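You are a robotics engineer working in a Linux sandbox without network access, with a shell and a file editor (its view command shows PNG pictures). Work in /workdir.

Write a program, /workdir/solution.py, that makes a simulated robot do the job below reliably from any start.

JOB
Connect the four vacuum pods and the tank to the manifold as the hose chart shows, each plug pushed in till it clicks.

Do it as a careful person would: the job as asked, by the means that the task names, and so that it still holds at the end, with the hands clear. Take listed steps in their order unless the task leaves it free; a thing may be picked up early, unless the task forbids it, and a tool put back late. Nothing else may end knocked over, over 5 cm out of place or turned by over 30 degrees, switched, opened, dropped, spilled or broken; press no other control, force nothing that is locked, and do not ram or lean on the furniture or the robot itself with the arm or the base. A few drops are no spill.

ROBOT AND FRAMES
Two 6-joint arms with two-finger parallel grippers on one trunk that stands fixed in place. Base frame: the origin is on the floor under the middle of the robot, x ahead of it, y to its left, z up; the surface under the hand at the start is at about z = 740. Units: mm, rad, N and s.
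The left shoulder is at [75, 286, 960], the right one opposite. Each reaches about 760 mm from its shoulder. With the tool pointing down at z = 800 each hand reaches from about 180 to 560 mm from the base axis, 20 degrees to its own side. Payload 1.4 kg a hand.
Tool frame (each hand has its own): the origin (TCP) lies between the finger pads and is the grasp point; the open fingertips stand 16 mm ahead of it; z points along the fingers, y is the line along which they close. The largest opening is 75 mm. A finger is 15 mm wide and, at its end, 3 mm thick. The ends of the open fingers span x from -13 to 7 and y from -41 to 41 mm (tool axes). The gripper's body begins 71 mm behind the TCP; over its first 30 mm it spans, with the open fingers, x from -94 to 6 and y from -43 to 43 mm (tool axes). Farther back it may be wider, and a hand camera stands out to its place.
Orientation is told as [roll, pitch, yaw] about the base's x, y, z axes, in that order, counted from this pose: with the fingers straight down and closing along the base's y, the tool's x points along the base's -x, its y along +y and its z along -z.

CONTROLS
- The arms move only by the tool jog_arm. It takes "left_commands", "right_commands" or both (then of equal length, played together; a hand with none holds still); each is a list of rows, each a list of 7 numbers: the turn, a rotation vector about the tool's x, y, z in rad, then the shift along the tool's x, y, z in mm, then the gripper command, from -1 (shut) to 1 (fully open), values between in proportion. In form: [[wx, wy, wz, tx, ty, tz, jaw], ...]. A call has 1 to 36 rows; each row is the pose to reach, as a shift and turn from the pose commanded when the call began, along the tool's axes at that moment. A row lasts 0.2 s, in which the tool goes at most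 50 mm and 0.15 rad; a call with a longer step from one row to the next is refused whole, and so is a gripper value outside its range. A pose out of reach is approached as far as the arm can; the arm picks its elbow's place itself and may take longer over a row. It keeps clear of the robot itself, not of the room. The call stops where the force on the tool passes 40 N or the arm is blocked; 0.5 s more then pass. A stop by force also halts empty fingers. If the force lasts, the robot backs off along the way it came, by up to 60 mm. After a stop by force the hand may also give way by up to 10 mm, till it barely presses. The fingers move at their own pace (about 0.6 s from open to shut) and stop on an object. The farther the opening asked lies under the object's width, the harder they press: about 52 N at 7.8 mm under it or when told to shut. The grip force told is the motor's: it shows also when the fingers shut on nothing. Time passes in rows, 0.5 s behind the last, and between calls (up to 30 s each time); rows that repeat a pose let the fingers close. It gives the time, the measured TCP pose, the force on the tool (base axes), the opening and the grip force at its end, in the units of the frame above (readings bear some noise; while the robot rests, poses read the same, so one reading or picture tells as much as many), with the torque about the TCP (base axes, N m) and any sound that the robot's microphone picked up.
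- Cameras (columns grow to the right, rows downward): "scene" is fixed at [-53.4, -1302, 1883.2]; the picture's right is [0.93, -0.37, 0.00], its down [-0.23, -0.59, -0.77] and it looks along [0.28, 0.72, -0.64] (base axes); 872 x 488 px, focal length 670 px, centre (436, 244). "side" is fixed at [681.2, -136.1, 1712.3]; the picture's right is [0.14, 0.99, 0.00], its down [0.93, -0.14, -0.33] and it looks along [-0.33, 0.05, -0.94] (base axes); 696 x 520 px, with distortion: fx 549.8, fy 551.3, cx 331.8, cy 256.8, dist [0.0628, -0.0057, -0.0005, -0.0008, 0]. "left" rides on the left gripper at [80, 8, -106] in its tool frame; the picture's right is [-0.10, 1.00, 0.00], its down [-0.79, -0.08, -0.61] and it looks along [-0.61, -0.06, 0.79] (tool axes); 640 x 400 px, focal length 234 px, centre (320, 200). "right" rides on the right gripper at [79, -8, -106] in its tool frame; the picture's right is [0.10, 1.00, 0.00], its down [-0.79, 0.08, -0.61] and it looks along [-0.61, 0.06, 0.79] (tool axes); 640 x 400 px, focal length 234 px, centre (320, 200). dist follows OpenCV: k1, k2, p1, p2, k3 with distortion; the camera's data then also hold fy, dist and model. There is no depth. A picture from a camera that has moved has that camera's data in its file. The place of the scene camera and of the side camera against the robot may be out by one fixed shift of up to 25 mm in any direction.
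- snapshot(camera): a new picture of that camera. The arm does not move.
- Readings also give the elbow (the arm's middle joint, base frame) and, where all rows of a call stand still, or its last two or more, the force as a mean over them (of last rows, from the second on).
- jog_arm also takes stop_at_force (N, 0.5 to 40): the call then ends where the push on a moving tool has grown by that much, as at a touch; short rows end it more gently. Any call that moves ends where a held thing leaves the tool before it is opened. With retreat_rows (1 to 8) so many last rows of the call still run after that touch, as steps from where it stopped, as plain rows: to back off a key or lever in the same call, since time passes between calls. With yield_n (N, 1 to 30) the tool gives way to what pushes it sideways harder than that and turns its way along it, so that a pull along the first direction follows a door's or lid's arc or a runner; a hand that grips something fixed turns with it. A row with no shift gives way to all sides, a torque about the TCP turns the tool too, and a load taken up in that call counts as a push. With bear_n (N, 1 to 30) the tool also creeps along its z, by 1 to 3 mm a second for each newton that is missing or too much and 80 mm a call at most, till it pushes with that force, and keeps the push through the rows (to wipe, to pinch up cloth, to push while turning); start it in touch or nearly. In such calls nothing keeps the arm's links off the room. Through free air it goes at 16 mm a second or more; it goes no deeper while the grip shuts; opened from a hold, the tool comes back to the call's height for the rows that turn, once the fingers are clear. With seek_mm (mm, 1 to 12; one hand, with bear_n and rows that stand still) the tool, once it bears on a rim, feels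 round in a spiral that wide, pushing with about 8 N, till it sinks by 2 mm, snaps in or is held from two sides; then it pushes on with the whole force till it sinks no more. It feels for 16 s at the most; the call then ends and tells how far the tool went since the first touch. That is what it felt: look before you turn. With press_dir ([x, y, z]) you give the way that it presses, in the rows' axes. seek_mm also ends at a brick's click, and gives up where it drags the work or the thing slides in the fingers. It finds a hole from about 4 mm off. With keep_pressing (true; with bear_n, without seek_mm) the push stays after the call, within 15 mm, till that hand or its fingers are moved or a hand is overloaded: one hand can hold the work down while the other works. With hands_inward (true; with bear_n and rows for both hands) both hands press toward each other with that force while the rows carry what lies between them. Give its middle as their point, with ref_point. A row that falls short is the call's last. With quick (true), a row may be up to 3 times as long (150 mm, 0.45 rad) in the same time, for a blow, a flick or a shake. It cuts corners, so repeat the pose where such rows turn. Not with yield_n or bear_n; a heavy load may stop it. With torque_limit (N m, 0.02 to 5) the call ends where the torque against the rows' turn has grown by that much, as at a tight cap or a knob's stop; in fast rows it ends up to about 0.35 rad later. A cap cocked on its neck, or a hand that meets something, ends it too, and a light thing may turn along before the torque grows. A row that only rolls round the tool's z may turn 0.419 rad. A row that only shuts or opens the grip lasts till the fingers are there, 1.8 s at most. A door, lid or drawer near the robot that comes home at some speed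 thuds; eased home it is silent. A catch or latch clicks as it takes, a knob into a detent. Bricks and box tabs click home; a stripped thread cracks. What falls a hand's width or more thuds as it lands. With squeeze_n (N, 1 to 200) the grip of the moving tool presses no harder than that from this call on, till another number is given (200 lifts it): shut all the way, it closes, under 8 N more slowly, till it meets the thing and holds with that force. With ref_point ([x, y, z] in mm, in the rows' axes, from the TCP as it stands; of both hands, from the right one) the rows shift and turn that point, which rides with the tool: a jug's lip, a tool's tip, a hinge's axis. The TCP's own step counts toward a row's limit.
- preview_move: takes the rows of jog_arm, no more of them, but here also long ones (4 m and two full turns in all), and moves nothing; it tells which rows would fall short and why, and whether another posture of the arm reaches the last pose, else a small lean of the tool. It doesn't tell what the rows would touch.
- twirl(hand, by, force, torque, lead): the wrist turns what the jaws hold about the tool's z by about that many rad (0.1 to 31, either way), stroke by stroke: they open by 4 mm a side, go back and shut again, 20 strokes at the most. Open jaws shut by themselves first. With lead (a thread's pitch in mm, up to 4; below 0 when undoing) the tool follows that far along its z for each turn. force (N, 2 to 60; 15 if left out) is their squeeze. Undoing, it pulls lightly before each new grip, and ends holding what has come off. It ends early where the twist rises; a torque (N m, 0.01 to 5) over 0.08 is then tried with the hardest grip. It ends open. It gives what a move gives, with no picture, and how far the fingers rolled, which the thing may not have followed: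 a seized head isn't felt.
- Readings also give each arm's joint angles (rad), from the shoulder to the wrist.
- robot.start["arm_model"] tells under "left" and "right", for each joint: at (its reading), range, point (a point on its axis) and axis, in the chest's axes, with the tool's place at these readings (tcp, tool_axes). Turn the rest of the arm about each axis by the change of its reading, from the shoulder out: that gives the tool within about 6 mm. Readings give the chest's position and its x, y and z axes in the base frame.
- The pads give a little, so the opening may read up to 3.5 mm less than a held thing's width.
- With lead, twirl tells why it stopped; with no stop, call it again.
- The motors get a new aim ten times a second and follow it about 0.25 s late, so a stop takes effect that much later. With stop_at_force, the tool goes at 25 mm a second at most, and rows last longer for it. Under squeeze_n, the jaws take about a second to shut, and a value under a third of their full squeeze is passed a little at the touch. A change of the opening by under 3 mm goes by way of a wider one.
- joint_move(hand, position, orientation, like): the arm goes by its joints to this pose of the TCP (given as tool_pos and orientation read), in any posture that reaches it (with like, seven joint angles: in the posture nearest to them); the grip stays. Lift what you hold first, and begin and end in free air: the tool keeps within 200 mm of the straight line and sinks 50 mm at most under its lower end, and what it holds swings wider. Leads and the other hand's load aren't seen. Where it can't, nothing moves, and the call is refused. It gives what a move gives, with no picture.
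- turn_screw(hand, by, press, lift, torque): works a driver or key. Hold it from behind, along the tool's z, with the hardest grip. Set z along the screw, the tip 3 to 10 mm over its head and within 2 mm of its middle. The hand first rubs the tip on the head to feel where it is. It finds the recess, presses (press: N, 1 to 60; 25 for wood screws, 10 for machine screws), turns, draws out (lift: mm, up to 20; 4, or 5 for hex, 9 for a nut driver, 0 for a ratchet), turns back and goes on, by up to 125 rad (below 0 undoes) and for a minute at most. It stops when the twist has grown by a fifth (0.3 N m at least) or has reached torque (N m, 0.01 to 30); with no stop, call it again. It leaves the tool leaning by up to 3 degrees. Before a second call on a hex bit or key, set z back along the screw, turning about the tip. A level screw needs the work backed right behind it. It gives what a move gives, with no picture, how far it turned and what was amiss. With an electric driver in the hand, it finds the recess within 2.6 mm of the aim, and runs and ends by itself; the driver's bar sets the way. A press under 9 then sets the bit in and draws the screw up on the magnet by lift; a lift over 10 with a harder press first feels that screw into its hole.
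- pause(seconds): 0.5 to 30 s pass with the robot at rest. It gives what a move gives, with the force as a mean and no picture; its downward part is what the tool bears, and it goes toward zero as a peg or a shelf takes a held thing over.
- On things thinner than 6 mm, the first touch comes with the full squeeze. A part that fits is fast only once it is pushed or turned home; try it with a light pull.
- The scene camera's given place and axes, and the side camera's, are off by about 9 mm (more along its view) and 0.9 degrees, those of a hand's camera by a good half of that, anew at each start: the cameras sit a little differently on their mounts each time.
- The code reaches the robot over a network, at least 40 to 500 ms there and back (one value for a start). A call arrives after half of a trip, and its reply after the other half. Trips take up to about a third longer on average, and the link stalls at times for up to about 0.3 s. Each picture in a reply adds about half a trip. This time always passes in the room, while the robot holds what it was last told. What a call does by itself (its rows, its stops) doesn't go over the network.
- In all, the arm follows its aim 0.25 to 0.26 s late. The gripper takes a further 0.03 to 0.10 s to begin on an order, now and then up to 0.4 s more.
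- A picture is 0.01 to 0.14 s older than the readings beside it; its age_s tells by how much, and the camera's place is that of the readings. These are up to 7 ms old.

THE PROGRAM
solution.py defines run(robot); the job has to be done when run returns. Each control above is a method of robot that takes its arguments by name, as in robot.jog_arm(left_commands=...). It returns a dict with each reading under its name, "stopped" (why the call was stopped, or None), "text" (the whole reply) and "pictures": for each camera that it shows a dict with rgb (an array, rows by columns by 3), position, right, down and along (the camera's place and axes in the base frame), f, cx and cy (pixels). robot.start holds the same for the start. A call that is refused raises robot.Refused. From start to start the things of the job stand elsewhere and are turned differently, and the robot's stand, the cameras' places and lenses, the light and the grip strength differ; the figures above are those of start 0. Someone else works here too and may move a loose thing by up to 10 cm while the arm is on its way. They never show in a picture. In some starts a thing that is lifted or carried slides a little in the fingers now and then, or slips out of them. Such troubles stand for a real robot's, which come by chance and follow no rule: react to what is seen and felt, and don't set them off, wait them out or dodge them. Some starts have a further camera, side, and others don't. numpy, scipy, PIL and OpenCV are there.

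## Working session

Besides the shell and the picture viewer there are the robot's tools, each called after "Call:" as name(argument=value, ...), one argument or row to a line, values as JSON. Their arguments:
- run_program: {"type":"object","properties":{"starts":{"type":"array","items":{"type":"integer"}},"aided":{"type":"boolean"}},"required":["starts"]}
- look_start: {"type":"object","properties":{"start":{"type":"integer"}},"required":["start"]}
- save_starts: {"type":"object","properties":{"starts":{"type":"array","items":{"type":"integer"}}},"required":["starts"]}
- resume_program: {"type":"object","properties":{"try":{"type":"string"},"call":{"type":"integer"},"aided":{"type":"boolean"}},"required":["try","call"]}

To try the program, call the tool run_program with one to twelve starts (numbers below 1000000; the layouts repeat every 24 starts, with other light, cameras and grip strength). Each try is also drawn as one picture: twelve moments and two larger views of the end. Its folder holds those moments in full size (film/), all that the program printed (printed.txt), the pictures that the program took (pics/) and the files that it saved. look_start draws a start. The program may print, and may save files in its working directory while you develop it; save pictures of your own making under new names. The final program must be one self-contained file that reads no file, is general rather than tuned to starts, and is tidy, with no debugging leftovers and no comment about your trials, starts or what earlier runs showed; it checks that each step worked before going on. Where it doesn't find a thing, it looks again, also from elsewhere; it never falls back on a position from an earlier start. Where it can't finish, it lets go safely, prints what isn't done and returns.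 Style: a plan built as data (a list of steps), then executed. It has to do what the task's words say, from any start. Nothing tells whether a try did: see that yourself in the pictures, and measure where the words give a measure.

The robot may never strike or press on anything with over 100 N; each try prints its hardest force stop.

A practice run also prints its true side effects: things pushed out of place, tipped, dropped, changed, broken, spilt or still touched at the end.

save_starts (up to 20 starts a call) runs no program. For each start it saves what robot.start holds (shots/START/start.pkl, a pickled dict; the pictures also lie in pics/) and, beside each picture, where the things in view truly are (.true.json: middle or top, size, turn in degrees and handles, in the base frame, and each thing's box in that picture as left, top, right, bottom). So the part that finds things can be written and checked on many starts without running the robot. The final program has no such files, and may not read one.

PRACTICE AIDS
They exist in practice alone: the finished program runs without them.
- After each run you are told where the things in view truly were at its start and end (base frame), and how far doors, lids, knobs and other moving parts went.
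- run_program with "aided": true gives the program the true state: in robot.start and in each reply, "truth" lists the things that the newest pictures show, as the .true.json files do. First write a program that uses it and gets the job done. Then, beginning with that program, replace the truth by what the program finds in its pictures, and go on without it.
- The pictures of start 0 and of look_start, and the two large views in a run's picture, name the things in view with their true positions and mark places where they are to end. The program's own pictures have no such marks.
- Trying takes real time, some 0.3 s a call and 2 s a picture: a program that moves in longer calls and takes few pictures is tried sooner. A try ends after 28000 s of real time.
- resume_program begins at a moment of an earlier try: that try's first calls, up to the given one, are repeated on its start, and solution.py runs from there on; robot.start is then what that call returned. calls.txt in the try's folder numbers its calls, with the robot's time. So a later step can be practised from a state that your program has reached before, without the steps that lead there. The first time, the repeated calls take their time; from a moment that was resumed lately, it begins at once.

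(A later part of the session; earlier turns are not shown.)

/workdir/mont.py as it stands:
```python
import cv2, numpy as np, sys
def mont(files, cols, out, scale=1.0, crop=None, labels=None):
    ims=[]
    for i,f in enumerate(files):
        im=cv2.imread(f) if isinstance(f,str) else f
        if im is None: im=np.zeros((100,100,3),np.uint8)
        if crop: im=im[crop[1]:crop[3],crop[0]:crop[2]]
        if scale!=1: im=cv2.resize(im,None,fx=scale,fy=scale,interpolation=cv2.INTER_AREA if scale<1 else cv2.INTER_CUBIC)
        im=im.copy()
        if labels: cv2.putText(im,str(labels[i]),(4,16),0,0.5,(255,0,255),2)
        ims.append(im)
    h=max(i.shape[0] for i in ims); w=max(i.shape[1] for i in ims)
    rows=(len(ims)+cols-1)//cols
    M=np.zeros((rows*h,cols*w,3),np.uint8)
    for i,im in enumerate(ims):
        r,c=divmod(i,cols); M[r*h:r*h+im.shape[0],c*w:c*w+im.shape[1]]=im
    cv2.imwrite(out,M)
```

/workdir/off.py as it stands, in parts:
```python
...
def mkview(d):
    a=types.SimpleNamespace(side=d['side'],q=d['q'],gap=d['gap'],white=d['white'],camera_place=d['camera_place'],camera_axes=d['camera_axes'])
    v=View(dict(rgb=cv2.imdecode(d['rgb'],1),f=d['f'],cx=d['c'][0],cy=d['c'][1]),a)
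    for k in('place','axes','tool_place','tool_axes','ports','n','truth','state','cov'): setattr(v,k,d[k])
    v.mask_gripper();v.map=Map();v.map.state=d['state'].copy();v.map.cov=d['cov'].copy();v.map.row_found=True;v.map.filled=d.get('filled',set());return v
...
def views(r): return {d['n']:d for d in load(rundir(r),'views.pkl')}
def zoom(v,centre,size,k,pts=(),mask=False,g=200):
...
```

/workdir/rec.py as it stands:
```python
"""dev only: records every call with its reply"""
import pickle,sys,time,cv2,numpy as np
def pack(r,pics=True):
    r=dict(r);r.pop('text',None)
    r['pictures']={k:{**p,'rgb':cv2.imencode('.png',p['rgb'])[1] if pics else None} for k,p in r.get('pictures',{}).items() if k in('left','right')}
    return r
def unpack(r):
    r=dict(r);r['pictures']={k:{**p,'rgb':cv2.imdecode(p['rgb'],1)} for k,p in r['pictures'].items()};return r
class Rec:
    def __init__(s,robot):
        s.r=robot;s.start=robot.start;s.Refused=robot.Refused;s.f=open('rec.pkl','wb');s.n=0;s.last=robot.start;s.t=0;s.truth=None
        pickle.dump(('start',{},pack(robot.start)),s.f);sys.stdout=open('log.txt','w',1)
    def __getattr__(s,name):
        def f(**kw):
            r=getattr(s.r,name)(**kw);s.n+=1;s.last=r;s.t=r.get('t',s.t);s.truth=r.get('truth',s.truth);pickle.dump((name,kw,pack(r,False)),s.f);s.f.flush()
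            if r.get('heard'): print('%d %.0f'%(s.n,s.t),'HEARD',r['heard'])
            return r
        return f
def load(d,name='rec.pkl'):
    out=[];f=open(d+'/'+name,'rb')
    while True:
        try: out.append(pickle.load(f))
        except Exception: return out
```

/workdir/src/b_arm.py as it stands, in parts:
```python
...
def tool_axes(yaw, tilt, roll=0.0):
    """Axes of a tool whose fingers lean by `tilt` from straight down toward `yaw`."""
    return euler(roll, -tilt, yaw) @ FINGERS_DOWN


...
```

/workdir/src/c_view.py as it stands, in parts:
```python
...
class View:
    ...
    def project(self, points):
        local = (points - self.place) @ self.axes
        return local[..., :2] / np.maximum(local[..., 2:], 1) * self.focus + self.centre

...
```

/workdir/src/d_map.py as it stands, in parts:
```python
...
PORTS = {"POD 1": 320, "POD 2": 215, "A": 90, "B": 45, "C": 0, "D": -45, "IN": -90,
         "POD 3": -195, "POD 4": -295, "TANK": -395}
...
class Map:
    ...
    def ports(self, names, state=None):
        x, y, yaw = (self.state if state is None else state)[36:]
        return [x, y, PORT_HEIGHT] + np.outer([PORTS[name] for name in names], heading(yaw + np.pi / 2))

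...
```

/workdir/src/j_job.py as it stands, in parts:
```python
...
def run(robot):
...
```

```bash
cd /workdir && cat > sm.py <<'E'
"""sm.py run... : one line per move"""
import sys,re,glob
for r in sys.argv[1:]:
  for d in sorted(glob.glob(f'/workdir/runs/{r}*'),key=lambda d:int(d.split('start')[1])):
    print('==',d.split('/')[-1]);o=''
    for l in open(d+'/log.txt'):
        w=l.split()
        if len(w)<3: print(l.strip());continue
        k=w[2]
        if k=='MOVE': o=f"{w[0]}@{w[1]} "+l.split('MOVE ')[1].split('[')[0].replace('right','R').replace('left','L').replace('Plug ','').rsplit(' ',2)[0]+(' LAY' if ' TO ' in l else '')
        elif k=='high' and 'None' in l: o+=' high:None'
        elif k=='low':
            m=re.search(r'pitch (\S+) fit (\S+)',l);o+=' low(p%s f%s)'%(m[1],m[2]) if m else ' low:None'
        elif k=='gap': o+=' g'+w[3][:4]
        elif k=='slit': o+=' |%s%s'%(w[0],'' if w[3]=='True' else '!')
        elif k=='near' and w[3]=='-4': o+=' '+(l.split('REL ')[1].strip() if 'REL' in l else '')
        elif k=='push': f=w[3];o+=' SNAP'+f if 'snap' in l else ''
        elif k=='STOPPED': o+=' STOP'+('b' if 'blocked' in l else 'F' if 'force' in l else 'r')
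        elif k=='MISS': o+=' MISS'
        elif k=='HEARD' and w[3]!='snap': o+=' '+w[3].upper()
        elif k=='RESULT': print(o,'=>',w[-1]);o=''
        elif k in('END','done:'): print(o,l.strip())
E
python sm.py 018 | cut -c1-260
```

```text
== 018_start0
15@23 green POD 4 R low(p-24.5 f0.89) g14.3 |26! -1 -1 -6 t97 STOPb |38 -1 -2 -11 t98 STOPb |52 -4 -2 -11 t98 STOPb |64 -3 -2 -14 t98 STOPb |77 -5 1 -17 t98 MISS MISS MISS |94! -18 -6 -22 t82 STOPb => False
112@132 red A R low(p1.2 f0.81) g14.1 |123! 0 3 1 t80 STOPF |135 0 3 6 t80 STOPb |149 1 2 4 t80 STOPb |165 0 2 1 t80 STOPb |179 0 5 3 t80 STOPF |191 1 0 5 t80 STOPF => False
206@240 green POD 4 R low(p-25.5 f0.95) g14.1 |217! -4 -2 -2 t97 STOPb |230 -10 -3 -9 t97 STOPb |243 -10 -2 -7 t97 MISS MISS |259 -23 -2 -20 t97 MISS MISS MISS MISS |277 -22 -1 -19 t85 STOPb |293 -36 -5 -21 t75 STOPF MISS MISS => False
 306 354 END ['POD 1', 'POD 2', 'A', 'B', 'C', 'D', 'IN', 'POD 3', 'POD 4', 'TANK'] 3
== 018_start1
15@22 green POD 4 R low(p-21.6 f0.75) STOPF g14.0 |26! -10 -1 16 t97 STOPb |38! -9 -1 17 t97 STOPb |50! -9 -1 18 t97 STOPb |63! -8 -2 14 t97 STOPb |75! -7 2 17 t97 STOPb |87! -7 -3 15 t97 MISS MISS => False
108@140 black TANK R low(p0.1 f0.61) g14.2 MISS |120! 1 0 -1 t89 MISS |136! 0 0 -1 t94 STOPr MISS |153! 1 1 1 t94 STOPb |165! 1 0 -1 t94 STOPr MISS |180! 0 0 0 t93 STOPr MISS |195! 1 0 -1 t94 SNAP29 POP => True
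212@276 black IN R MISS low(p12.7 f0.77) g14.4 |223 1 1 0 t89 SNAP16 => True
235@312 blue POD 2 L low(p-0.1 f0.78) g14.4 |246 -2 -1 -2 t83 STOPb |257 -1 -1 1 t90 STOPb |271 -1 -1 -1 t83 STOPb |282 -1 -1 1 t83 STOPb |293 -1 1 2 t83 STOPb |304 -1 -3 2 t88 => False
 MISS 323 424 END ['POD 1', 'POD 2', 'A', 'B', 'C', 'D', 'POD 3', 'POD 4'] 4
== 018_start2
15@26 blue POD 2 L low(p-24.1 f0.97) g14.2 |26! -9 2 -7 t98 STOPb |40 -4 3 7 t98 STOPb |53! -12 3 11 t98 STOPb |66! -14 3 -3 t98 STOPb |80 -38 16 -23 t90 MISS MISS |99 -50 24 -19 t112 STOPb => False
117@163 red POD 3 R low(p1.7 f0.80) g13.9 |128 -1 3 -2 t89 STOPb |139 2 0 1 t90 SNAP16 => True
152@216 red A L low(p-24.2 f0.97) g14.2 |163! -10 0 -3 t98 MISS |179 -20 -1 -10 t98 MISS MISS |197 -20 1 -7 t92 MISS |214 -23 1 -18 t84 STOPF |228 -22 2 -6 t93 STOPb |243 -29 -2 -12 t98 => False
 264 370 END ['POD 1', 'POD 2', 'A', 'B', 'C', 'D', 'IN', 'POD 4', 'TANK'] 3
== 018_start3
15@25 red A R low(p2.3 f0.81) g13.9 |26 0 2 2 t90 |41 -1 3 3 t90 |57 -1 0 1 t90 STOPF |70 0 0 1 t90 STOPF MISS MISS |86 -1 3 0 t90 |102 0 0 1 t90 => False
121@171 green POD 4 R low(p0.1 f0.69) g14.2 |132 0 1 2 t88 STOPb |143 -4 0 3 t79 STOPb |153 -3 0 6 t79 |168 -4 0 1 t79 STOPb |178 -4 2 4 t79 |194 -4 -2 4 t79 STOPb => False
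209@295 blue D R low(p-1.0 f0.73) g14.0 |220 1 0 1 t90 SNAP32 POP => True
 MISS 238 340 END ['POD 1', 'POD 2', 'A', 'B', 'C', 'IN', 'POD 3', 'POD 4', 'TANK'] 3
== 018_start4
15@22 red A R low(p1.3 f0.80) g14.3 |26 -1 0 1 t90 SNAP23 => True
40@60 red POD 3 R low(p-2.1 f0.79) g14.4 |51 -1 1 8 t94 STOPb |62! -1 1 9 t94 MISS |78! -1 0 10 t94 STOPb |89! -1 -1 7 t94 STOPb |100! -1 2 7 t94 STOPb |111! -1 -3 8 t94 STOPb => False
126@171 red POD 3 R low(p-5.9 f0.79) g14.3 |137 -1 2 6 t90 STOPb |148! -1 -1 6 t89 STOPb |159! -1 0 7 t89 STOPb |170! 0 0 3 t90 STOPb |181! -1 3 5 t89 STOPb |192! -1 -3 5 t88 STOPb => False
207@274 red POD 3 R low(p-5.1 f0.77) g14.2 |218 -1 1 8 t91 MISS |234! -1 1 6 t90 MISS |249! -1 1 8 t90 STOPb |261! -1 1 5 t90 MISS |276! -1 2 6 t90 STOPb |287! -1 -3 6 t90 STOPb => False
 302 396 END ['POD 1', 'POD 2', 'B', 'C', 'D', 'IN', 'POD 3', 'POD 4', 'TANK'] 4
== 018_start5
15@22 red POD 3 R low(p4.2 f0.82) g14.2 |26 0 2 0 t88 MISS |43 1 0 1 t89 STOPb |57 0 2 1 t88 MISS |73 -1 2 -2 t88 STOPb |84! -1 6 1 t88 STOPb |95 0 0 2 t88 STOPb => False
111@128 blue POD 2 L low(p0.6 f0.77) g13.8 |122 0 -2 1 t89 STOPb |133 0 -2 1 t89 STOPb |144 0 0 2 t89 STOPb |155 1 0 1 t89 STOPb |166 0 0 1 t89 STOPb |177 -1 -4 0 t89 STOPb => False
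194@220 red POD 3 R low(p-5.9 f0.83) g14.2 |205! 0 1 3 t90 SNAP23 => True
219@249 red A L low(p-25.0 f0.98) g13.8 |230! -4 0 -4 t97 STOPb |244! -4 0 -5 t97 STOPb |257! -6 0 6 t97 STOPb |269! -6 -1 -3 t98 STOPb |283 -8 0 -6 t97 STOPb |297 -14 -3 -17 t98 MISS MISS MISS => False
 MISS 316 352 END ['POD 1', 'POD 2', 'A', 'B', 'C', 'D', 'IN', 'POD 4', 'TANK'] 4
```

```bash
cd /workdir && cat > z.py <<'E'
"""z.py size k run:n ... zoomed views about the tool"""
from off import *
import re
size=eval(sys.argv[1]);k=float(sys.argv[2]);ims=[];lab=[];C={}
for a in sys.argv[3:]:
    r,ns=a.split(':');r=r.replace('/','_start');V=C.setdefault(r,views(r))
    for n in ns.split(','):
        v=mkview(V[int(n)]);c=v.project(v.tool_place+v.tool_axes@[0,0,10]);pts=[]
        if v.gap<20:
            pts=[(v.project(v.map.ports(PORTS)),(255,0,255))]
        else: c=c+[0,-size[1]//4]
        ims.append(zoom(v,c,size,k,pts));lab.append(f'{r[-2:]}:{n} {v.arm.side[0]}')
mont(ims,max(1,int(1560//(size[0]*k))),'v/a.png',labels=lab)
E
python z.py 100,130 3 018/0:17,19,24,26,121 018/2:17,19,24,26 018/5:223
```

```text
(no output)
```

View /workdir/v/a.png

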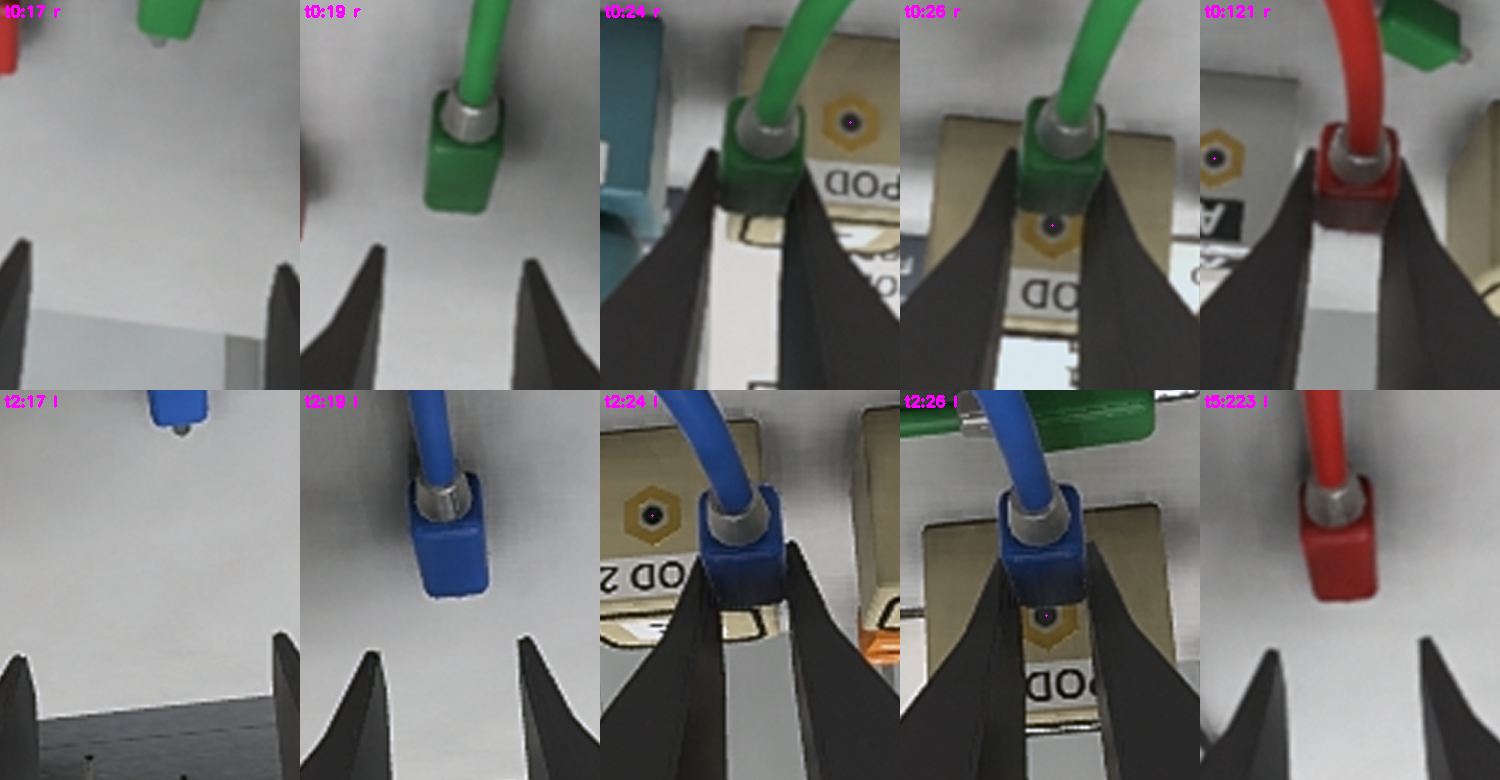

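```bash
cd /workdir && awk '$1>=40 && $1<=64' runs/018_start4/log.txt | grep -v "seen\|moves" | cut -c1-200; echo; awk '$1>=52 && $1<=82' runs/018_start3/log.txt | cut -c1-130; echo;  awk '$1>=142 && $1<=164' runs/018_start5/log.txt | cut -c1-130; python z.py 100,130 3 018/4:44,49,51,62,137 018/3:26,57 018/5:122,144 018/1:120
```

```text
40 60 MOVE red POD 3 right Plug red [ 389.0 -386.5  747.3] yaw -64.3 pitch -0.8 fit 0.75 
42 66 high red [ 392.6 -386.1  747.3] yaw -64.7 pitch -1.9 fit 0.81 (0.6108652381980153, 0, 0, False)
44 68 low red [ 394.9 -385.5  746.0] yaw -64.7 pitch -2.1 fit 0.79 0.07 TRUE 394 -388 748 t88
46 71 down [-1.3 -1.0 -0.8]
47 72 gap 14.40
49 76 aside ['D', 'IN', 'C', 'B', 'POD 4', 'TANK'] [ 470.5 -268.8  771.0] red [3.3 0.0 9.4] yaw 180.0 pitch 37.2 fit 0.79 -> red [ 3.5 -0.4  8.4] yaw 180.0 pitch 36.9 fit 0.14
51 78 slit True 7 [ 470.6 -268.8  771.0] red [ 5.7 -0.1 12.1] yaw 180.0 pitch 53.3 fit 0.09 REL -44 -8 -1 t90
52 81 near 18 [1.2 0.3 0.7] REL -18 1 11 t95
53 82 near 5 [0.5 0.6 0.3] REL -6 2 10 t95
54 83 near -4 [-3.4  0.1 -1.8] REL -1 1 8 t94
55 84 push 4 [ 2.0  0.0 -0.8]  REL -1 1 8 t94
56 85 push 10 [ 3.6 -0.5 -0.2]  REL 0 1 8 t94
57 86 push 16 [ 5.7 -0.1  1.2]  REL 0 1 8 t94
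58 87 push 20 [ 7.0 -0.4  2.6]  REL 0 1 8 t94
59 89 STOPPED stopped in row 1 (right hand): the arm was blocked; the commanded pose is now the measured one [array([ 446.3, -268.9,  787.3,   -0.0,    0.7,    0.0])]
59 89 push 23 [ 1.8 -0.4 -1.1]  REL -1 1 7 t93
62 92 slit False 6 [ 470.6 -268.8  771.0] red [ 5.9 -0.2 12.1] yaw 180.0 pitch 54.0 fit 0.12 REL -41 -4 8 t95
63 94 near 18 [ 0.2 -0.1  0.3] REL -18 -2 11 t96
64 95 near 5 [-0.5  0.0  0.4] REL -6 0 11 t95

52 80 push 32 [19.0 -5.3  2.8]  REL 5 0 1 t91
57 87 slit True 7 [421.7 116.5 771.0] red [5.8 0.0 9.3] yaw 180.0 pitch 34.2 fit 0.20 REL -44 -3 0 t90
58 89 near 18 [-0.8  1.2  1.6] REL -20 2 5 t90
59 91 near 5 [ 1.9 -1.0 -0.1] REL -4 -1 3 t90
60 92 near -4 [-2.8 -1.3 -1.8] REL -1 0 1 t90
61 93 push 4 [ 3.4 -1.7 -1.2]  REL 1 0 1 t90
62 94 push 10 [ 7.2 -1.9 -0.3]  REL 2 0 1 t90
63 96 push 16 [11.1 -2.5  0.4]  REL 4 0 1 t90
64 96 push 20 [13.1 -2.8  0.5]  REL 5 0 1 t90
65 98 push 23 [14.5 -3.2  1.2]  REL 5 0 1 t91
66 99 push 26 [15.7 -4.0  1.6]  REL 5 0 1 t91
67 100 STOPPED stopped in row 1 (right hand): the force on the tool passed its limit at 40 N (the readings are from after the stop
67 100 push 29 [ 9.3 -2.2 -1.3]  REL 5 0 1 t91
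70 104 slit True 7 [421.7 116.5 771.0] red [6.4 0.1 8.4] yaw 180.0 pitch 34.5 fit 0.21 REL -44 -6 -2 t90
71 106 near 18 [-0.9 -0.7  1.3] REL -20 1 1 t90
74 110 near 5 [-0.2  1.1 -0.5] REL -5 2 -1 t90
75 111 near -4 [-2.6 -2.3  1.3] REL 0 0 1 t90
76 112 push 4 [ 4.3 -2.2  1.8]  REL 2 0 1 t91
77 113 push 10 [ 8.1 -3.0  2.3]  REL 4 0 1 t91
78 114 push 16 [12.5 -3.6  3.2]  REL 6 0 1 t91
79 116 push 20 [13.8 -4.4  3.8]  REL 6 0 1 t91
80 117 push 23 [14.9 -4.2  4.0]  REL 6 0 1 t91
81 118 push 26 [16.0 -4.7  4.3]  REL 6 0 1 t91
82 119 STOPPED stopped in row 1 (right hand): the force on the tool passed its limit at 40 N (the readings are from after the stop
82 119 push 29 [ 9.6 -3.2  2.1]  REL 6 0 1 t91

144 169 slit True 6 [522.6 232.3 771.0] blue [ 6.6 -0.4  8.2] yaw 180.0 pitch 33.7 fit 0.15 REL -41 3 -3 t90
145 170 near 18 [-0.4 -1.0  1.7] REL -19 -2 5 t90
146 171 near 5 [-0.2 -0.8  0.4] REL -6 -3 4 t90
147 172 near -4 [-2.5  1.4 -1.8] REL 0 0 2 t89
148 173 push 4 [ 2.7  1.6 -0.7]  REL 1 0 2 t89
149 174 push 10 [5.3 2.2 0.6]  REL 2 0 2 t89
150 175 push 16 [8.3 1.4 2.1]  REL 3 0 2 t89
151 176 push 20 [9.8 1.0 2.8]  REL 3 0 1 t89
152 177 STOPPED stopped in row 1 (left hand): the arm was blocked; the commanded pose is now the measured one [array([507.2, 235.2
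152 177 push 23 [ 6.5  2.0 -0.1]  REL 4 0 1 t90
155 180 slit True 6 [522.6 232.4 771.0] blue [ 6.7 -0.4  8.0] yaw 180.0 pitch 33.7 fit 0.16 REL -41 3 -2 t90
156 181 near 18 [ 0.2 -0.4  1.6] REL -18 -1 1 t90
157 182 near 5 [-1.8 -0.4 -0.7] REL -7 -2 -1 t89
158 184 near -4 [-2.6  1.3  1.5] REL 1 0 1 t89
159 184 push 4 [4.1 0.2 2.0]  REL 3 0 1 t89
160 185 push 10 [7.1 0.4 3.8]  REL 4 0 1 t89
161 186 push 16 [9.5 0.8 5.1]  REL 4 0 1 t89
162 187 push 20 [10.4  0.1  6.0]  REL 4 0 1 t89
163 188 STOPPED stopped in row 1 (left hand): the arm was blocked (hand on something outside); the commanded pose is now the measu
163 188 push 23 [6.1 1.1 3.2]  REL 4 0 1 t89
```

View /workdir/v/a.png

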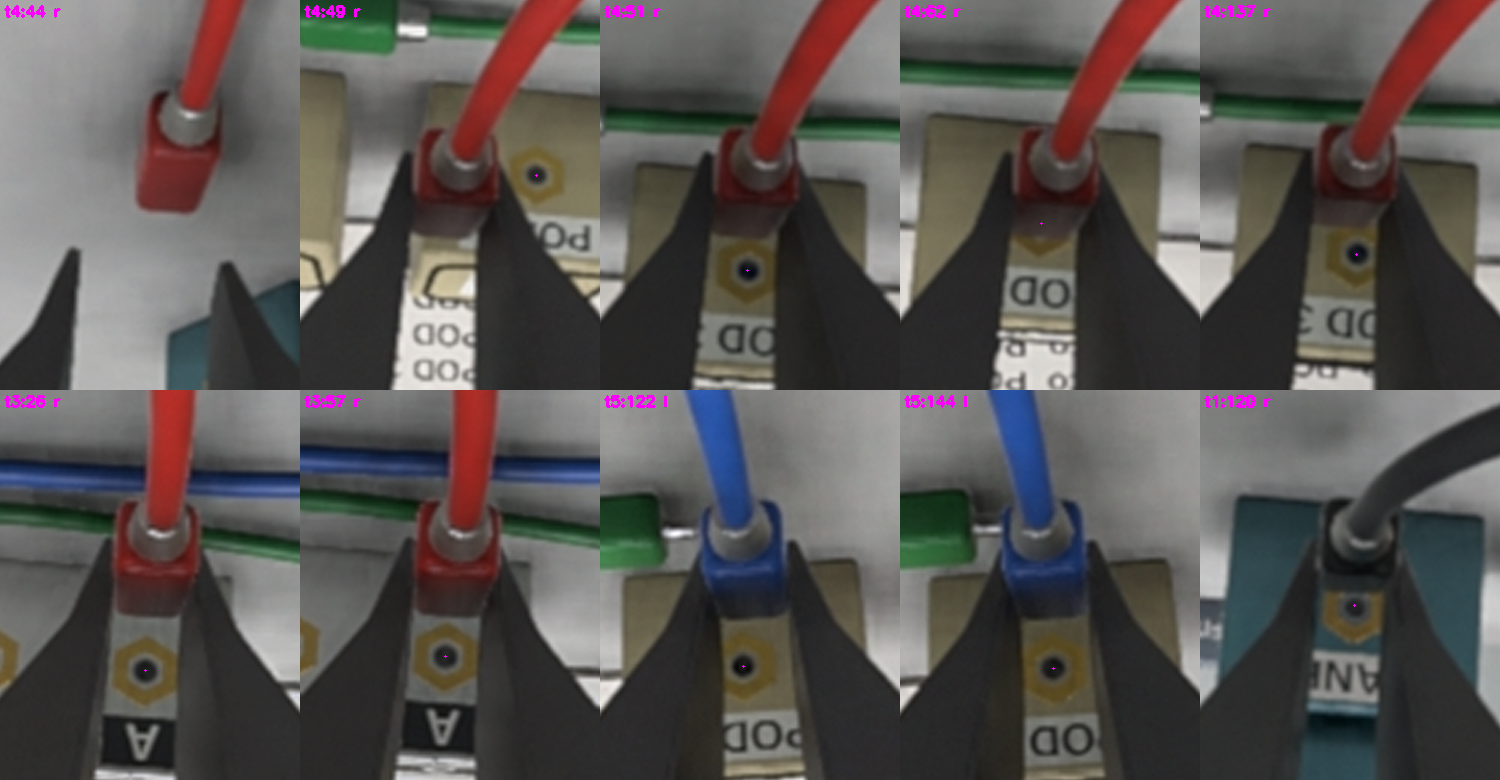

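```bash
cd /workdir && wc -l src/*.py && cat build.py dbg.py
```

```text
   40 src/a_head.py
  120 src/b_arm.py
  159 src/c_view.py
  186 src/d_map.py
  186 src/e_plug.py
   29 src/f_chart.py
   98 src/g_body.py
   78 src/h_grasp.py
  115 src/i_bench.py
  274 src/j_job.py
 1285 total
"""build.py [final]: joins src/*.py into solution.py"""
import glob,sys,re
final='final' in sys.argv
parts=[open(f).read().strip('\n') for f in sorted(glob.glob('/workdir/src/*.py'))]
text='\n\n\n'.join(parts)+'\n'
if final: text=''.join(l for l in text.splitlines(True) if not l.rstrip().endswith('#D'))
else: text=text.replace('\nSIDES =',"\nimport sys; sys.path.insert(0,'/workdir')\nfrom dbg import begin,log,show,true,keep_view\nSIDES =",1)
compile(text,'solution.py','exec');open('/workdir/solution.py','w').write(text);print(len(text.splitlines()),'lines')
"""dev only hooks, imported by the debug build"""
import pickle,sys,os,time,numpy as np,cv2
from rec import Rec
np.set_printoptions(suppress=True,linewidth=220,precision=1,floatmode='fixed',legacy='1.25')
G={}
def begin(robot):
    r=Rec(robot);G['r']=r;G['v']=open('views.pkl','wb')
    if 'arm_model' not in r.start:
        st=pickle.load(open('/workdir/shots/0/start.pkl','rb'));s=dict(r.pause(seconds=.5));s['arm_model']=st['arm_model'];s['pictures']={}
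        for k in('left','right'): s['pictures'][k]=r.snapshot(camera=k)['pictures'][k]
        r.start=s
    return r
def log(*a):
    r=G.get('r')
    if r: print('%d %.0f'%(r.n,r.t),*[('%.2f'%x if isinstance(x,float) else x) for x in a])
def show(p):
    if p is None: return 'None'
    return '%s %s yaw %.1f pitch %.1f fit %.2f'%(p.colour,p.place,np.degrees(p.yaw),np.degrees(np.arcsin(p.axes[2,0])),p.fit)
def true(p):
    r=G.get('r');place=p.place if hasattr(p,'place') else p[:3]
    T=[t for t in (r.truth or []) if 'plug' in t['name'] and (not hasattr(p,'colour') or p.colour in t['name'])]
    if not T: return ''
    t=min(T,key=lambda t:np.linalg.norm(np.array(t['centre'])-place));c=np.array(t['centre'])
    if not hasattr(p,'colour') and 'row' in G:
        d=c-[*G['row'],771];d[1]-=min((320,215,90,45,0,-45,-90,-195,-295,-395),key=lambda y:abs(y-d[1]));d[0]+=22
        return 'REL %d %d %d t%s'%(*d,t['tilt'])
    return 'TRUE %d %d %d t%s'%(*c,t['tilt'])
def keep_view(v,body):
    r=G['r'];a=v.arm;x,y=body.map.state[36:38]
    G['row']=(min((420,470,520),key=lambda k:abs(k-x)),min((-75,-25,25,75),key=lambda k:abs(k-y+x*body.map.yaw)))
    pickle.dump(dict(n=r.n,side=a.side,q=v.q,gap=v.gap,place=v.place,axes=v.axes,tool_place=v.tool_place,tool_axes=v.tool_axes,white=a.white,state=body.map.state.copy(),cov=body.map.cov.copy(),
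      camera_place=a.camera_place,camera_axes=a.camera_axes,ports=v.ports,f=v.focus,c=v.centre+.5,truth=r.truth,filled=set(body.map.filled),rgb=cv2.imencode('.png',np.clip(v.rgb*a.white+.5,0,255).astype(np.uint8))[1]),G['v']);G['v'].flush()
```

```bash
cd /workdir && cat src/a_head.py src/b_arm.py src/g_body.py src/h_grasp.py
```

```text
"""Connects the vacuum pods and the tank to the manifold as the hose chart shows.

Units are mm, rad and N, in the robot's base frame unless a name says otherwise.
"""
from collections import Counter, namedtuple
from itertools import islice, product

import cv2
import numpy as np
from scipy.spatial.transform import Rotation

SIDES = {"right": -1, "left": 1}
UP = np.array([0.0, 0.0, 1.0])
TABLE = 740.0


def unit(v):
    return v / np.linalg.norm(v, axis=-1, keepdims=True)


def turn(vector):
    return cv2.Rodrigues(np.asarray(vector, float))[0]


def turn_of(matrix):
    return cv2.Rodrigues(np.ascontiguousarray(matrix))[0].ravel()


def euler(roll, pitch, yaw):
    return turn([0, 0, yaw]) @ turn([0, pitch, 0]) @ turn([roll, 0, 0])


def wrap(angle):
    return (angle + np.pi) % (2 * np.pi) - np.pi


def heading(yaw):
    return np.array([np.cos(yaw), np.sin(yaw), 0.0])


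# ---------------------------------------------------------------- arms

JOINTS = [0, 1, 3, 4, 5, 6]
FINGERS_DOWN = np.diag([-1.0, 1.0, -1.0])
PLAY = np.array([0.8, 4, 2, 10, 8, 8]) * 1e-3  # dead band of each joint's friction
STILL = np.array([0.3, 0.4, 0.4, 1, 1, 3]) * 1e-3  # turns too small to be worth crossing it
GIVE = np.array([4, 4, 4, 85, 85, 85]) * 1e-3  # rad per N m that each joint yields
SAG = 0.05  # no free joint rests farther than this from its aim
WIDE_OPEN = 75.0


def tool_axes(yaw, tilt, roll=0.0):
    """Axes of a tool whose fingers lean by `tilt` from straight down toward `yaw`."""
    return euler(roll, -tilt, yaw) @ FINGERS_DOWN


def tool_angles(axes):
    roll, pitch, yaw = Rotation.from_matrix(axes @ FINGERS_DOWN).as_euler("xyz")
    return np.array([yaw, -pitch, roll])


class Chain:
    """Forward and inverse kinematics of one arm."""

    def __init__(self, start, side):
        model = start["arm_model"][side]
        chest, origin = np.array(start["chest axes"]).T, np.array(start["chest position"])
        self.at = np.array(model["at"])[JOINTS]
        self.low, self.high = np.array(model["range"])[JOINTS].T
        self.points = np.array(model["point"])[JOINTS] @ chest.T + origin
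        self.axes = unit(np.array(model["axis"])[JOINTS] @ chest.T)
        self.tcp = chest @ model["tcp"] + origin
        self.tool = Rotation.from_matrix(chest @ np.array(model["tool_axes"]).T).as_matrix()

    def solve(self, q):
        """The tool's place, axes and Jacobian at joint angles q."""
        rot, shift, axes, points = np.eye(3), np.zeros(3), [], []
        for axis, point, angle in zip(self.axes, self.points, q - self.at):
            axes.append(rot @ axis)
            points.append(rot @ point + shift)
            rot = rot @ turn(axis * angle)
            shift = points[-1] - rot @ point
        place, axes = rot @ self.tcp + shift, np.array(axes)
        return place, rot @ self.tool, np.vstack([np.cross(axes, place - points).T, axes.T])

    def pose(self, q):
        return self.solve(q)[:2]

    def angles(self, place, axes, q, margin=0.0):
        """Joint angles near q for a pose, and by how much they miss it."""
        scale = np.repeat([1.0, 200.0], 3)
        for _ in range(30):
            here, here_axes, jacobian = self.solve(q)
            error = scale * np.r_[place - here, turn_of(axes @ here_axes.T)]
            if np.abs(error).max() < 0.01:
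                break
            jacobian = jacobian * scale[:, None]
            step = np.linalg.solve(jacobian.T @ jacobian + 25 * np.eye(6), jacobian.T @ error)
            q = np.clip(q + step * min(1, 0.4 / np.abs(step).max()), self.low + margin, self.high - margin)
        return q, np.linalg.norm(error)

    def reaches(self, pose):
        """Whether the pose lies well inside the arm's range, elbow up."""
        axes = tool_axes(*pose[3:])
        wrist = pose[:3] - 200 * axes[:, 2] - self.points[0]
        swing = np.arctan2(wrist[1], wrist[0])
        if abs(swing) > 1.75 or abs(swing - pose[3]) > 2.5:
            return False
        guess = np.array([swing, 0.5, 1.8, 0.6, 1.57, np.clip(swing - pose[3], -2, 2)])
        return self.angles(pose[:3], axes, guess, margin=np.array([0.1, 0.1, 0.2, 0.06, 0.2, 0.1]))[1] < 1


class Arm:
    """One arm: what it reads, what it was last told, and where its camera is said to sit."""

    def __init__(self, start, side):
        self.side, self.chain = side, Chain(start, side)
        self.q = self.gap = None
        self.read(start)
        self.aim, self.slack, self.opening = self.q, np.zeros(6), WIDE_OPEN
        picture, (place, axes) = start["pictures"][side], self.chain.pose(self.q)
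        camera = Rotation.from_matrix(np.array([picture["right"], picture["down"], picture["along"]]).T)
        self.camera_place, self.camera_axes = (picture["position"] - place) @ axes, axes.T @ camera.as_matrix()
        self.white = bench_white(picture["rgb"])

    def read(self, reply):
        axes = euler(*reply[f"{self.side}_orientation"]) @ FINGERS_DOWN
        rough = np.array(reply[f"{self.side}_joint angles"])[JOINTS]
        self.q = self.chain.angles(np.array(reply[f"{self.side}_tool_pos"]), axes, rough, margin=-0.2)[0]
        self.gap = reply[f"{self.side}_finger_gap"]

    def lead(self, postures):
        """The aims that bring the joints through these readings in spite of sag and friction."""
        aims, q, aim, slack = [], self.q, self.aim, self.slack
        for posture in postures:
            way = np.where(np.abs(posture - q) > STILL, posture - q, 0)
            step = way + 0.8 * (PLAY * np.sign(way) - slack) * (way != 0)
            q, aim, slack = q + way, aim + step, np.clip(slack + step, -PLAY, PLAY)
            aims.append(aim)
        return aims

    def in_steps(self, aims):
        """The aims, with others put between where one row would be too long."""
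        steps = []
        for last, aim in zip([self.aim] + aims, aims):
            (a, a_axes), (b, b_axes) = self.chain.pose(last), self.chain.pose(aim)
            count = int(max(np.linalg.norm(b - a) / 48, np.linalg.norm(turn_of(b_axes @ a_axes.T)) / 0.142)) + 1
            steps += [last + (aim - last) * (k + 1) / count for k in range(count)]
        return steps

    def rows(self, aims):
        """The rows of one jog_arm call for these aims, which count as told from now on."""
        origin, origin_axes = self.chain.pose(self.aim)
        rows = []
        for aim in aims:
            place, axes = self.chain.pose(aim)
            row = np.r_[turn_of(origin_axes.T @ axes), (place - origin) @ origin_axes, 2 * self.opening / WIDE_OPEN - 1]
            rows.append(row.tolist())
            self.aim, self.slack = aim, np.clip(self.slack + aim - self.aim, -PLAY, PLAY)
        return rows
# ---------------------------------------------------------------- moving and looking

# A pose is [x, y, z, yaw, tilt, roll] of the TCP, where it truly is according to the map.


def pose_at(place, yaw=0.0, tilt=0.0, roll=0.0):
    return np.r_[place, yaw, tilt, roll]


def shifted(pose, by):
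    return pose + np.r_[by, 0, 0, 0]


class Body:
    """Both arms, steered by the map's corrections to their readings."""

    def __init__(self, robot):
        self.robot, self.map = robot, Map()
        self.arms = [Arm(robot.start, side) for side in SIDES]
        self.heard = ""

    def take(self, reply):
        self.heard += str(reply.get("heard") or "")
        for arm in self.arms:
            arm.read(reply)

    def pose(self, arm):
        place, axes = arm.chain.pose(arm.q + self.map.offsets(arm.side))
        return pose_at(place, *tool_angles(axes))

    def play(self, aims, holds=0):
        """Sends each arm through its aims; False if the robot stopped on the way."""
        aims = {arm: arm.in_steps(own) for arm, own in aims.items()}
        count = max(map(len, aims.values())) + holds
        for first in range(0, count, 36):
            reply = self.robot.jog_arm(**{
                f"{arm.side}_commands": arm.rows([own[min(k, len(own) - 1)] for k in range(first, min(first + 36, count))])
                for arm, own in aims.items()})
            self.take(reply)
            if reply["stopped"] or "out of reach" in reply["text"]:
                log("STOPPED", reply["stopped"] or [(k, v) for k, v in reply.items() if "out of reach" in k], [self.pose(arm) for arm in aims])  #D
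                for arm in aims:
                    if reply["stopped"] or f"{arm.side} hand out of reach" in reply["text"]:
                        arm.aim, arm.slack = arm.q, np.zeros(6)
                return False
        return True

    def course(self, arm, waypoints, pace):
        """Joint readings along straight lines through the poses, slowing down at the end."""
        offsets = self.map.offsets(arm.side)
        poses = np.array([self.pose(arm), *waypoints])
        legs = np.diff(poses, axis=0)
        marks = np.r_[0, np.cumsum(np.maximum(np.linalg.norm(legs[:, :3], axis=1) / pace,
                                              np.linalg.norm(legs[:, 3:], axis=1) / 0.12) + 1e-6)]
        times = marks[-1] - np.r_[np.arange(0.4, marks[-1] - 0.2)[::-1], 0]
        postures = [arm.q + offsets]
        for time in times:
            pose = np.array([np.interp(time, marks, column) for column in poses.T])
            postures.append(arm.chain.angles(pose[:3], tool_axes(*pose[3:]), postures[-1])[0])
        return [q - offsets for q in postures[1:]]

    def travel(self, routes, pace=40.0, holds=2):
        """Takes each arm through its poses; True if all have got to the last one."""
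        for arm in routes:
            if np.abs(arm.aim - arm.q).max() > 0.04: log("resync", arm.side, 1000 * (arm.aim - arm.q))  #D
            arm.aim = arm.q + np.clip(arm.aim - arm.q, -SAG, SAG)
        moved = self.play({arm: arm.lead(self.course(arm, route, pace)) for arm, route in routes.items()}, holds)
        if max(np.linalg.norm(self.miss(arm, route[-1])) for arm, route in routes.items()) > 12: log("MISS", [(arm.side, route[-1], self.miss(arm, route[-1])) for arm, route in routes.items()])  #D
        return moved and all(np.linalg.norm(self.miss(arm, route[-1])) < 25 for arm, route in routes.items())

    def go(self, arm, *waypoints, pace=25.0, holds=1):
        return self.travel({arm: waypoints}, pace, holds)

    def settle(self, arm, pose, within, holds=1):
        """Goes to a pose close by, and corrects till the hand is that near to it in y and z."""
        for _ in range(3):
            if not self.go(arm, pose, holds=holds):
                return False
            if np.abs(self.miss(arm, pose)[1:]).max() < within:
                break
        return True

    def miss(self, arm, pose):
        return (self.pose(arm) - pose)[:3]

    def grip(self, arm, opening):
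        arm.opening = opening
        self.play({arm: [arm.aim]})
        return arm.gap

    def snapshot(self, arm):
        return View(self.robot.snapshot(camera=arm.side)["pictures"][arm.side], arm)

    def look(self, arm, ports=()):
        view = self.snapshot(arm)
        view.ports = self.map.see(view, list(ports))
        keep_view(view, self)  #D
        return view
# ---------------------------------------------------------------- ways to take a plug

AHEAD = 3.0  # a held plug's middle lies this far before the TCP
LEAN = np.radians(35)
TANK_LEAN = np.radians(42)  # keeps the fingers' roots off the tank
FIXTURES = [(PORTS[name], half_width, height) for name, half_width, height in (
    ("POD 1", 36, 60), ("POD 2", 36, 60), ("C", 114, 60), ("POD 3", 36, 60), ("POD 4", 36, 60), ("TANK", 38, 145))]
CHEST = (160, 470, 850)  # the hand is kept out of this corner of the robot
CAMERA_BOX = np.array([(x, y, z) for x in (-30, 0, 30) for y in (-22, 22) for z in (0, -21, -42)], float)
HOVER = 80 * UP


def holding(place, axes, tilt):
    """The pose of a hand that holds a plug lying so, with the fingertips just clear of the bench."""
    above = FINGERTIP[0] * np.sin(tilt) + FINGERTIP[2] * np.cos(tilt) - PLUG[2] + 1
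    return pose_at(place + axes @ [-AHEAD, 0, above], *tool_angles(axes @ tool_axes(0, tilt)))


def hand_points(arm, pose, opening):
    levels = (FINGER + [0, opening / 2, 0]).reshape(-1, 4, 3)
    finger = np.vstack([np.linspace(a, b, 5).reshape(-1, 3) for a, b in zip(levels, levels[1:])])
    points = np.vstack([finger, finger * [1, -1, 1], PALM, arm.camera_place + CAMERA_BOX @ arm.camera_axes.T])
    return pose[:3] + points @ tool_axes(*pose[3:]).T


def clearance(row, points):
    """How far the points keep from the robot, the fixtures, the plugs in them and what stands behind."""
    local = (points - row.port("C")) @ euler(0, 0, row.yaw) + (PORT_HEIGHT - TABLE) * UP
    boxes = [((40, y, height / 2), (40, half_width, height / 2)) for y, half_width, height in FIXTURES]
    boxes += [((-25, PORTS[name], PORT_HEIGHT - TABLE), (25, 8, 8)) for name in row.filled]
    boxes += [((330, 0, 140), (200, 900, 140))]
    middles, halves = np.array(boxes).transpose(1, 0, 2)
    return min((np.abs(local[:, None] - middles) - halves).max(2).min(), (np.abs(points) - CHEST).max(1).min())


class Grasp(namedtuple("Grasp", "arm tilt skew roll backward")):
    """How an arm takes a plug. Where skew or roll differ from zero, the fingers turn the plug."""

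    @property
    def opening(self):
        return 28 + 20 * abs(self.skew)

    @property
    def cost(self):
        return 5 * abs(self.skew) + 8 * abs(self.roll)

    def pose(self, plug):
        pose = holding(plug.place, euler(self.roll, 0, plug.yaw + self.skew + np.pi * self.backward), self.tilt)
        return shifted(pose, 8 * abs(self.roll) * UP)

    def suits(self, row, plug, margin):
        pose = self.pose(plug)
        return (clearance(row, hand_points(self.arm, pose, self.opening)) > margin
                and self.arm.chain.reaches(pose) and self.arm.chain.reaches(shifted(pose, HOVER)))


def lean_for(port):
    return TANK_LEAN if port == "TANK" else LEAN


def plugging_grasps(arms, row, port):
    """The grasps with which a plug can go into the port, the plainest and nearest first."""
    place, axes = row.port(port), euler(0, 0, row.yaw)
    poses = [holding(place + axes @ offset, axes, lean_for(port)) for offset in ([-80, 0, 40], [-65, 0, 0], [5, 0, 0])]
    able = [arm for arm in arms if all(arm.chain.reaches(pose) for pose in poses)]
    grasps = [Grasp(arm, lean_for(port), skew, roll, False)
              for arm in able for skew in (0, 0.2, -0.2, 0.42, -0.42) for roll in (0, 0.3, -0.3)]
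    return sorted(grasps, key=lambda grasp: (grasp.cost, -SIDES[grasp.arm.side] * place[1]))


def moving_grasps(arms, near):
    """The grasps with which a plug or a piece of hose can be laid elsewhere."""
    return [Grasp(arm, tilt, 0, roll, backward) for roll in (0, 0.3, -0.3) for tilt in (0.15, 0.5) for backward in (False, True)
            for arm in sorted(arms, key=lambda arm: -SIDES[arm.side] * near[1])]


def find_grasp(row, grasps, plug, margin=4.0):
    return next((grasp for grasp in grasps if grasp.suits(row, plug, margin)), None)
```

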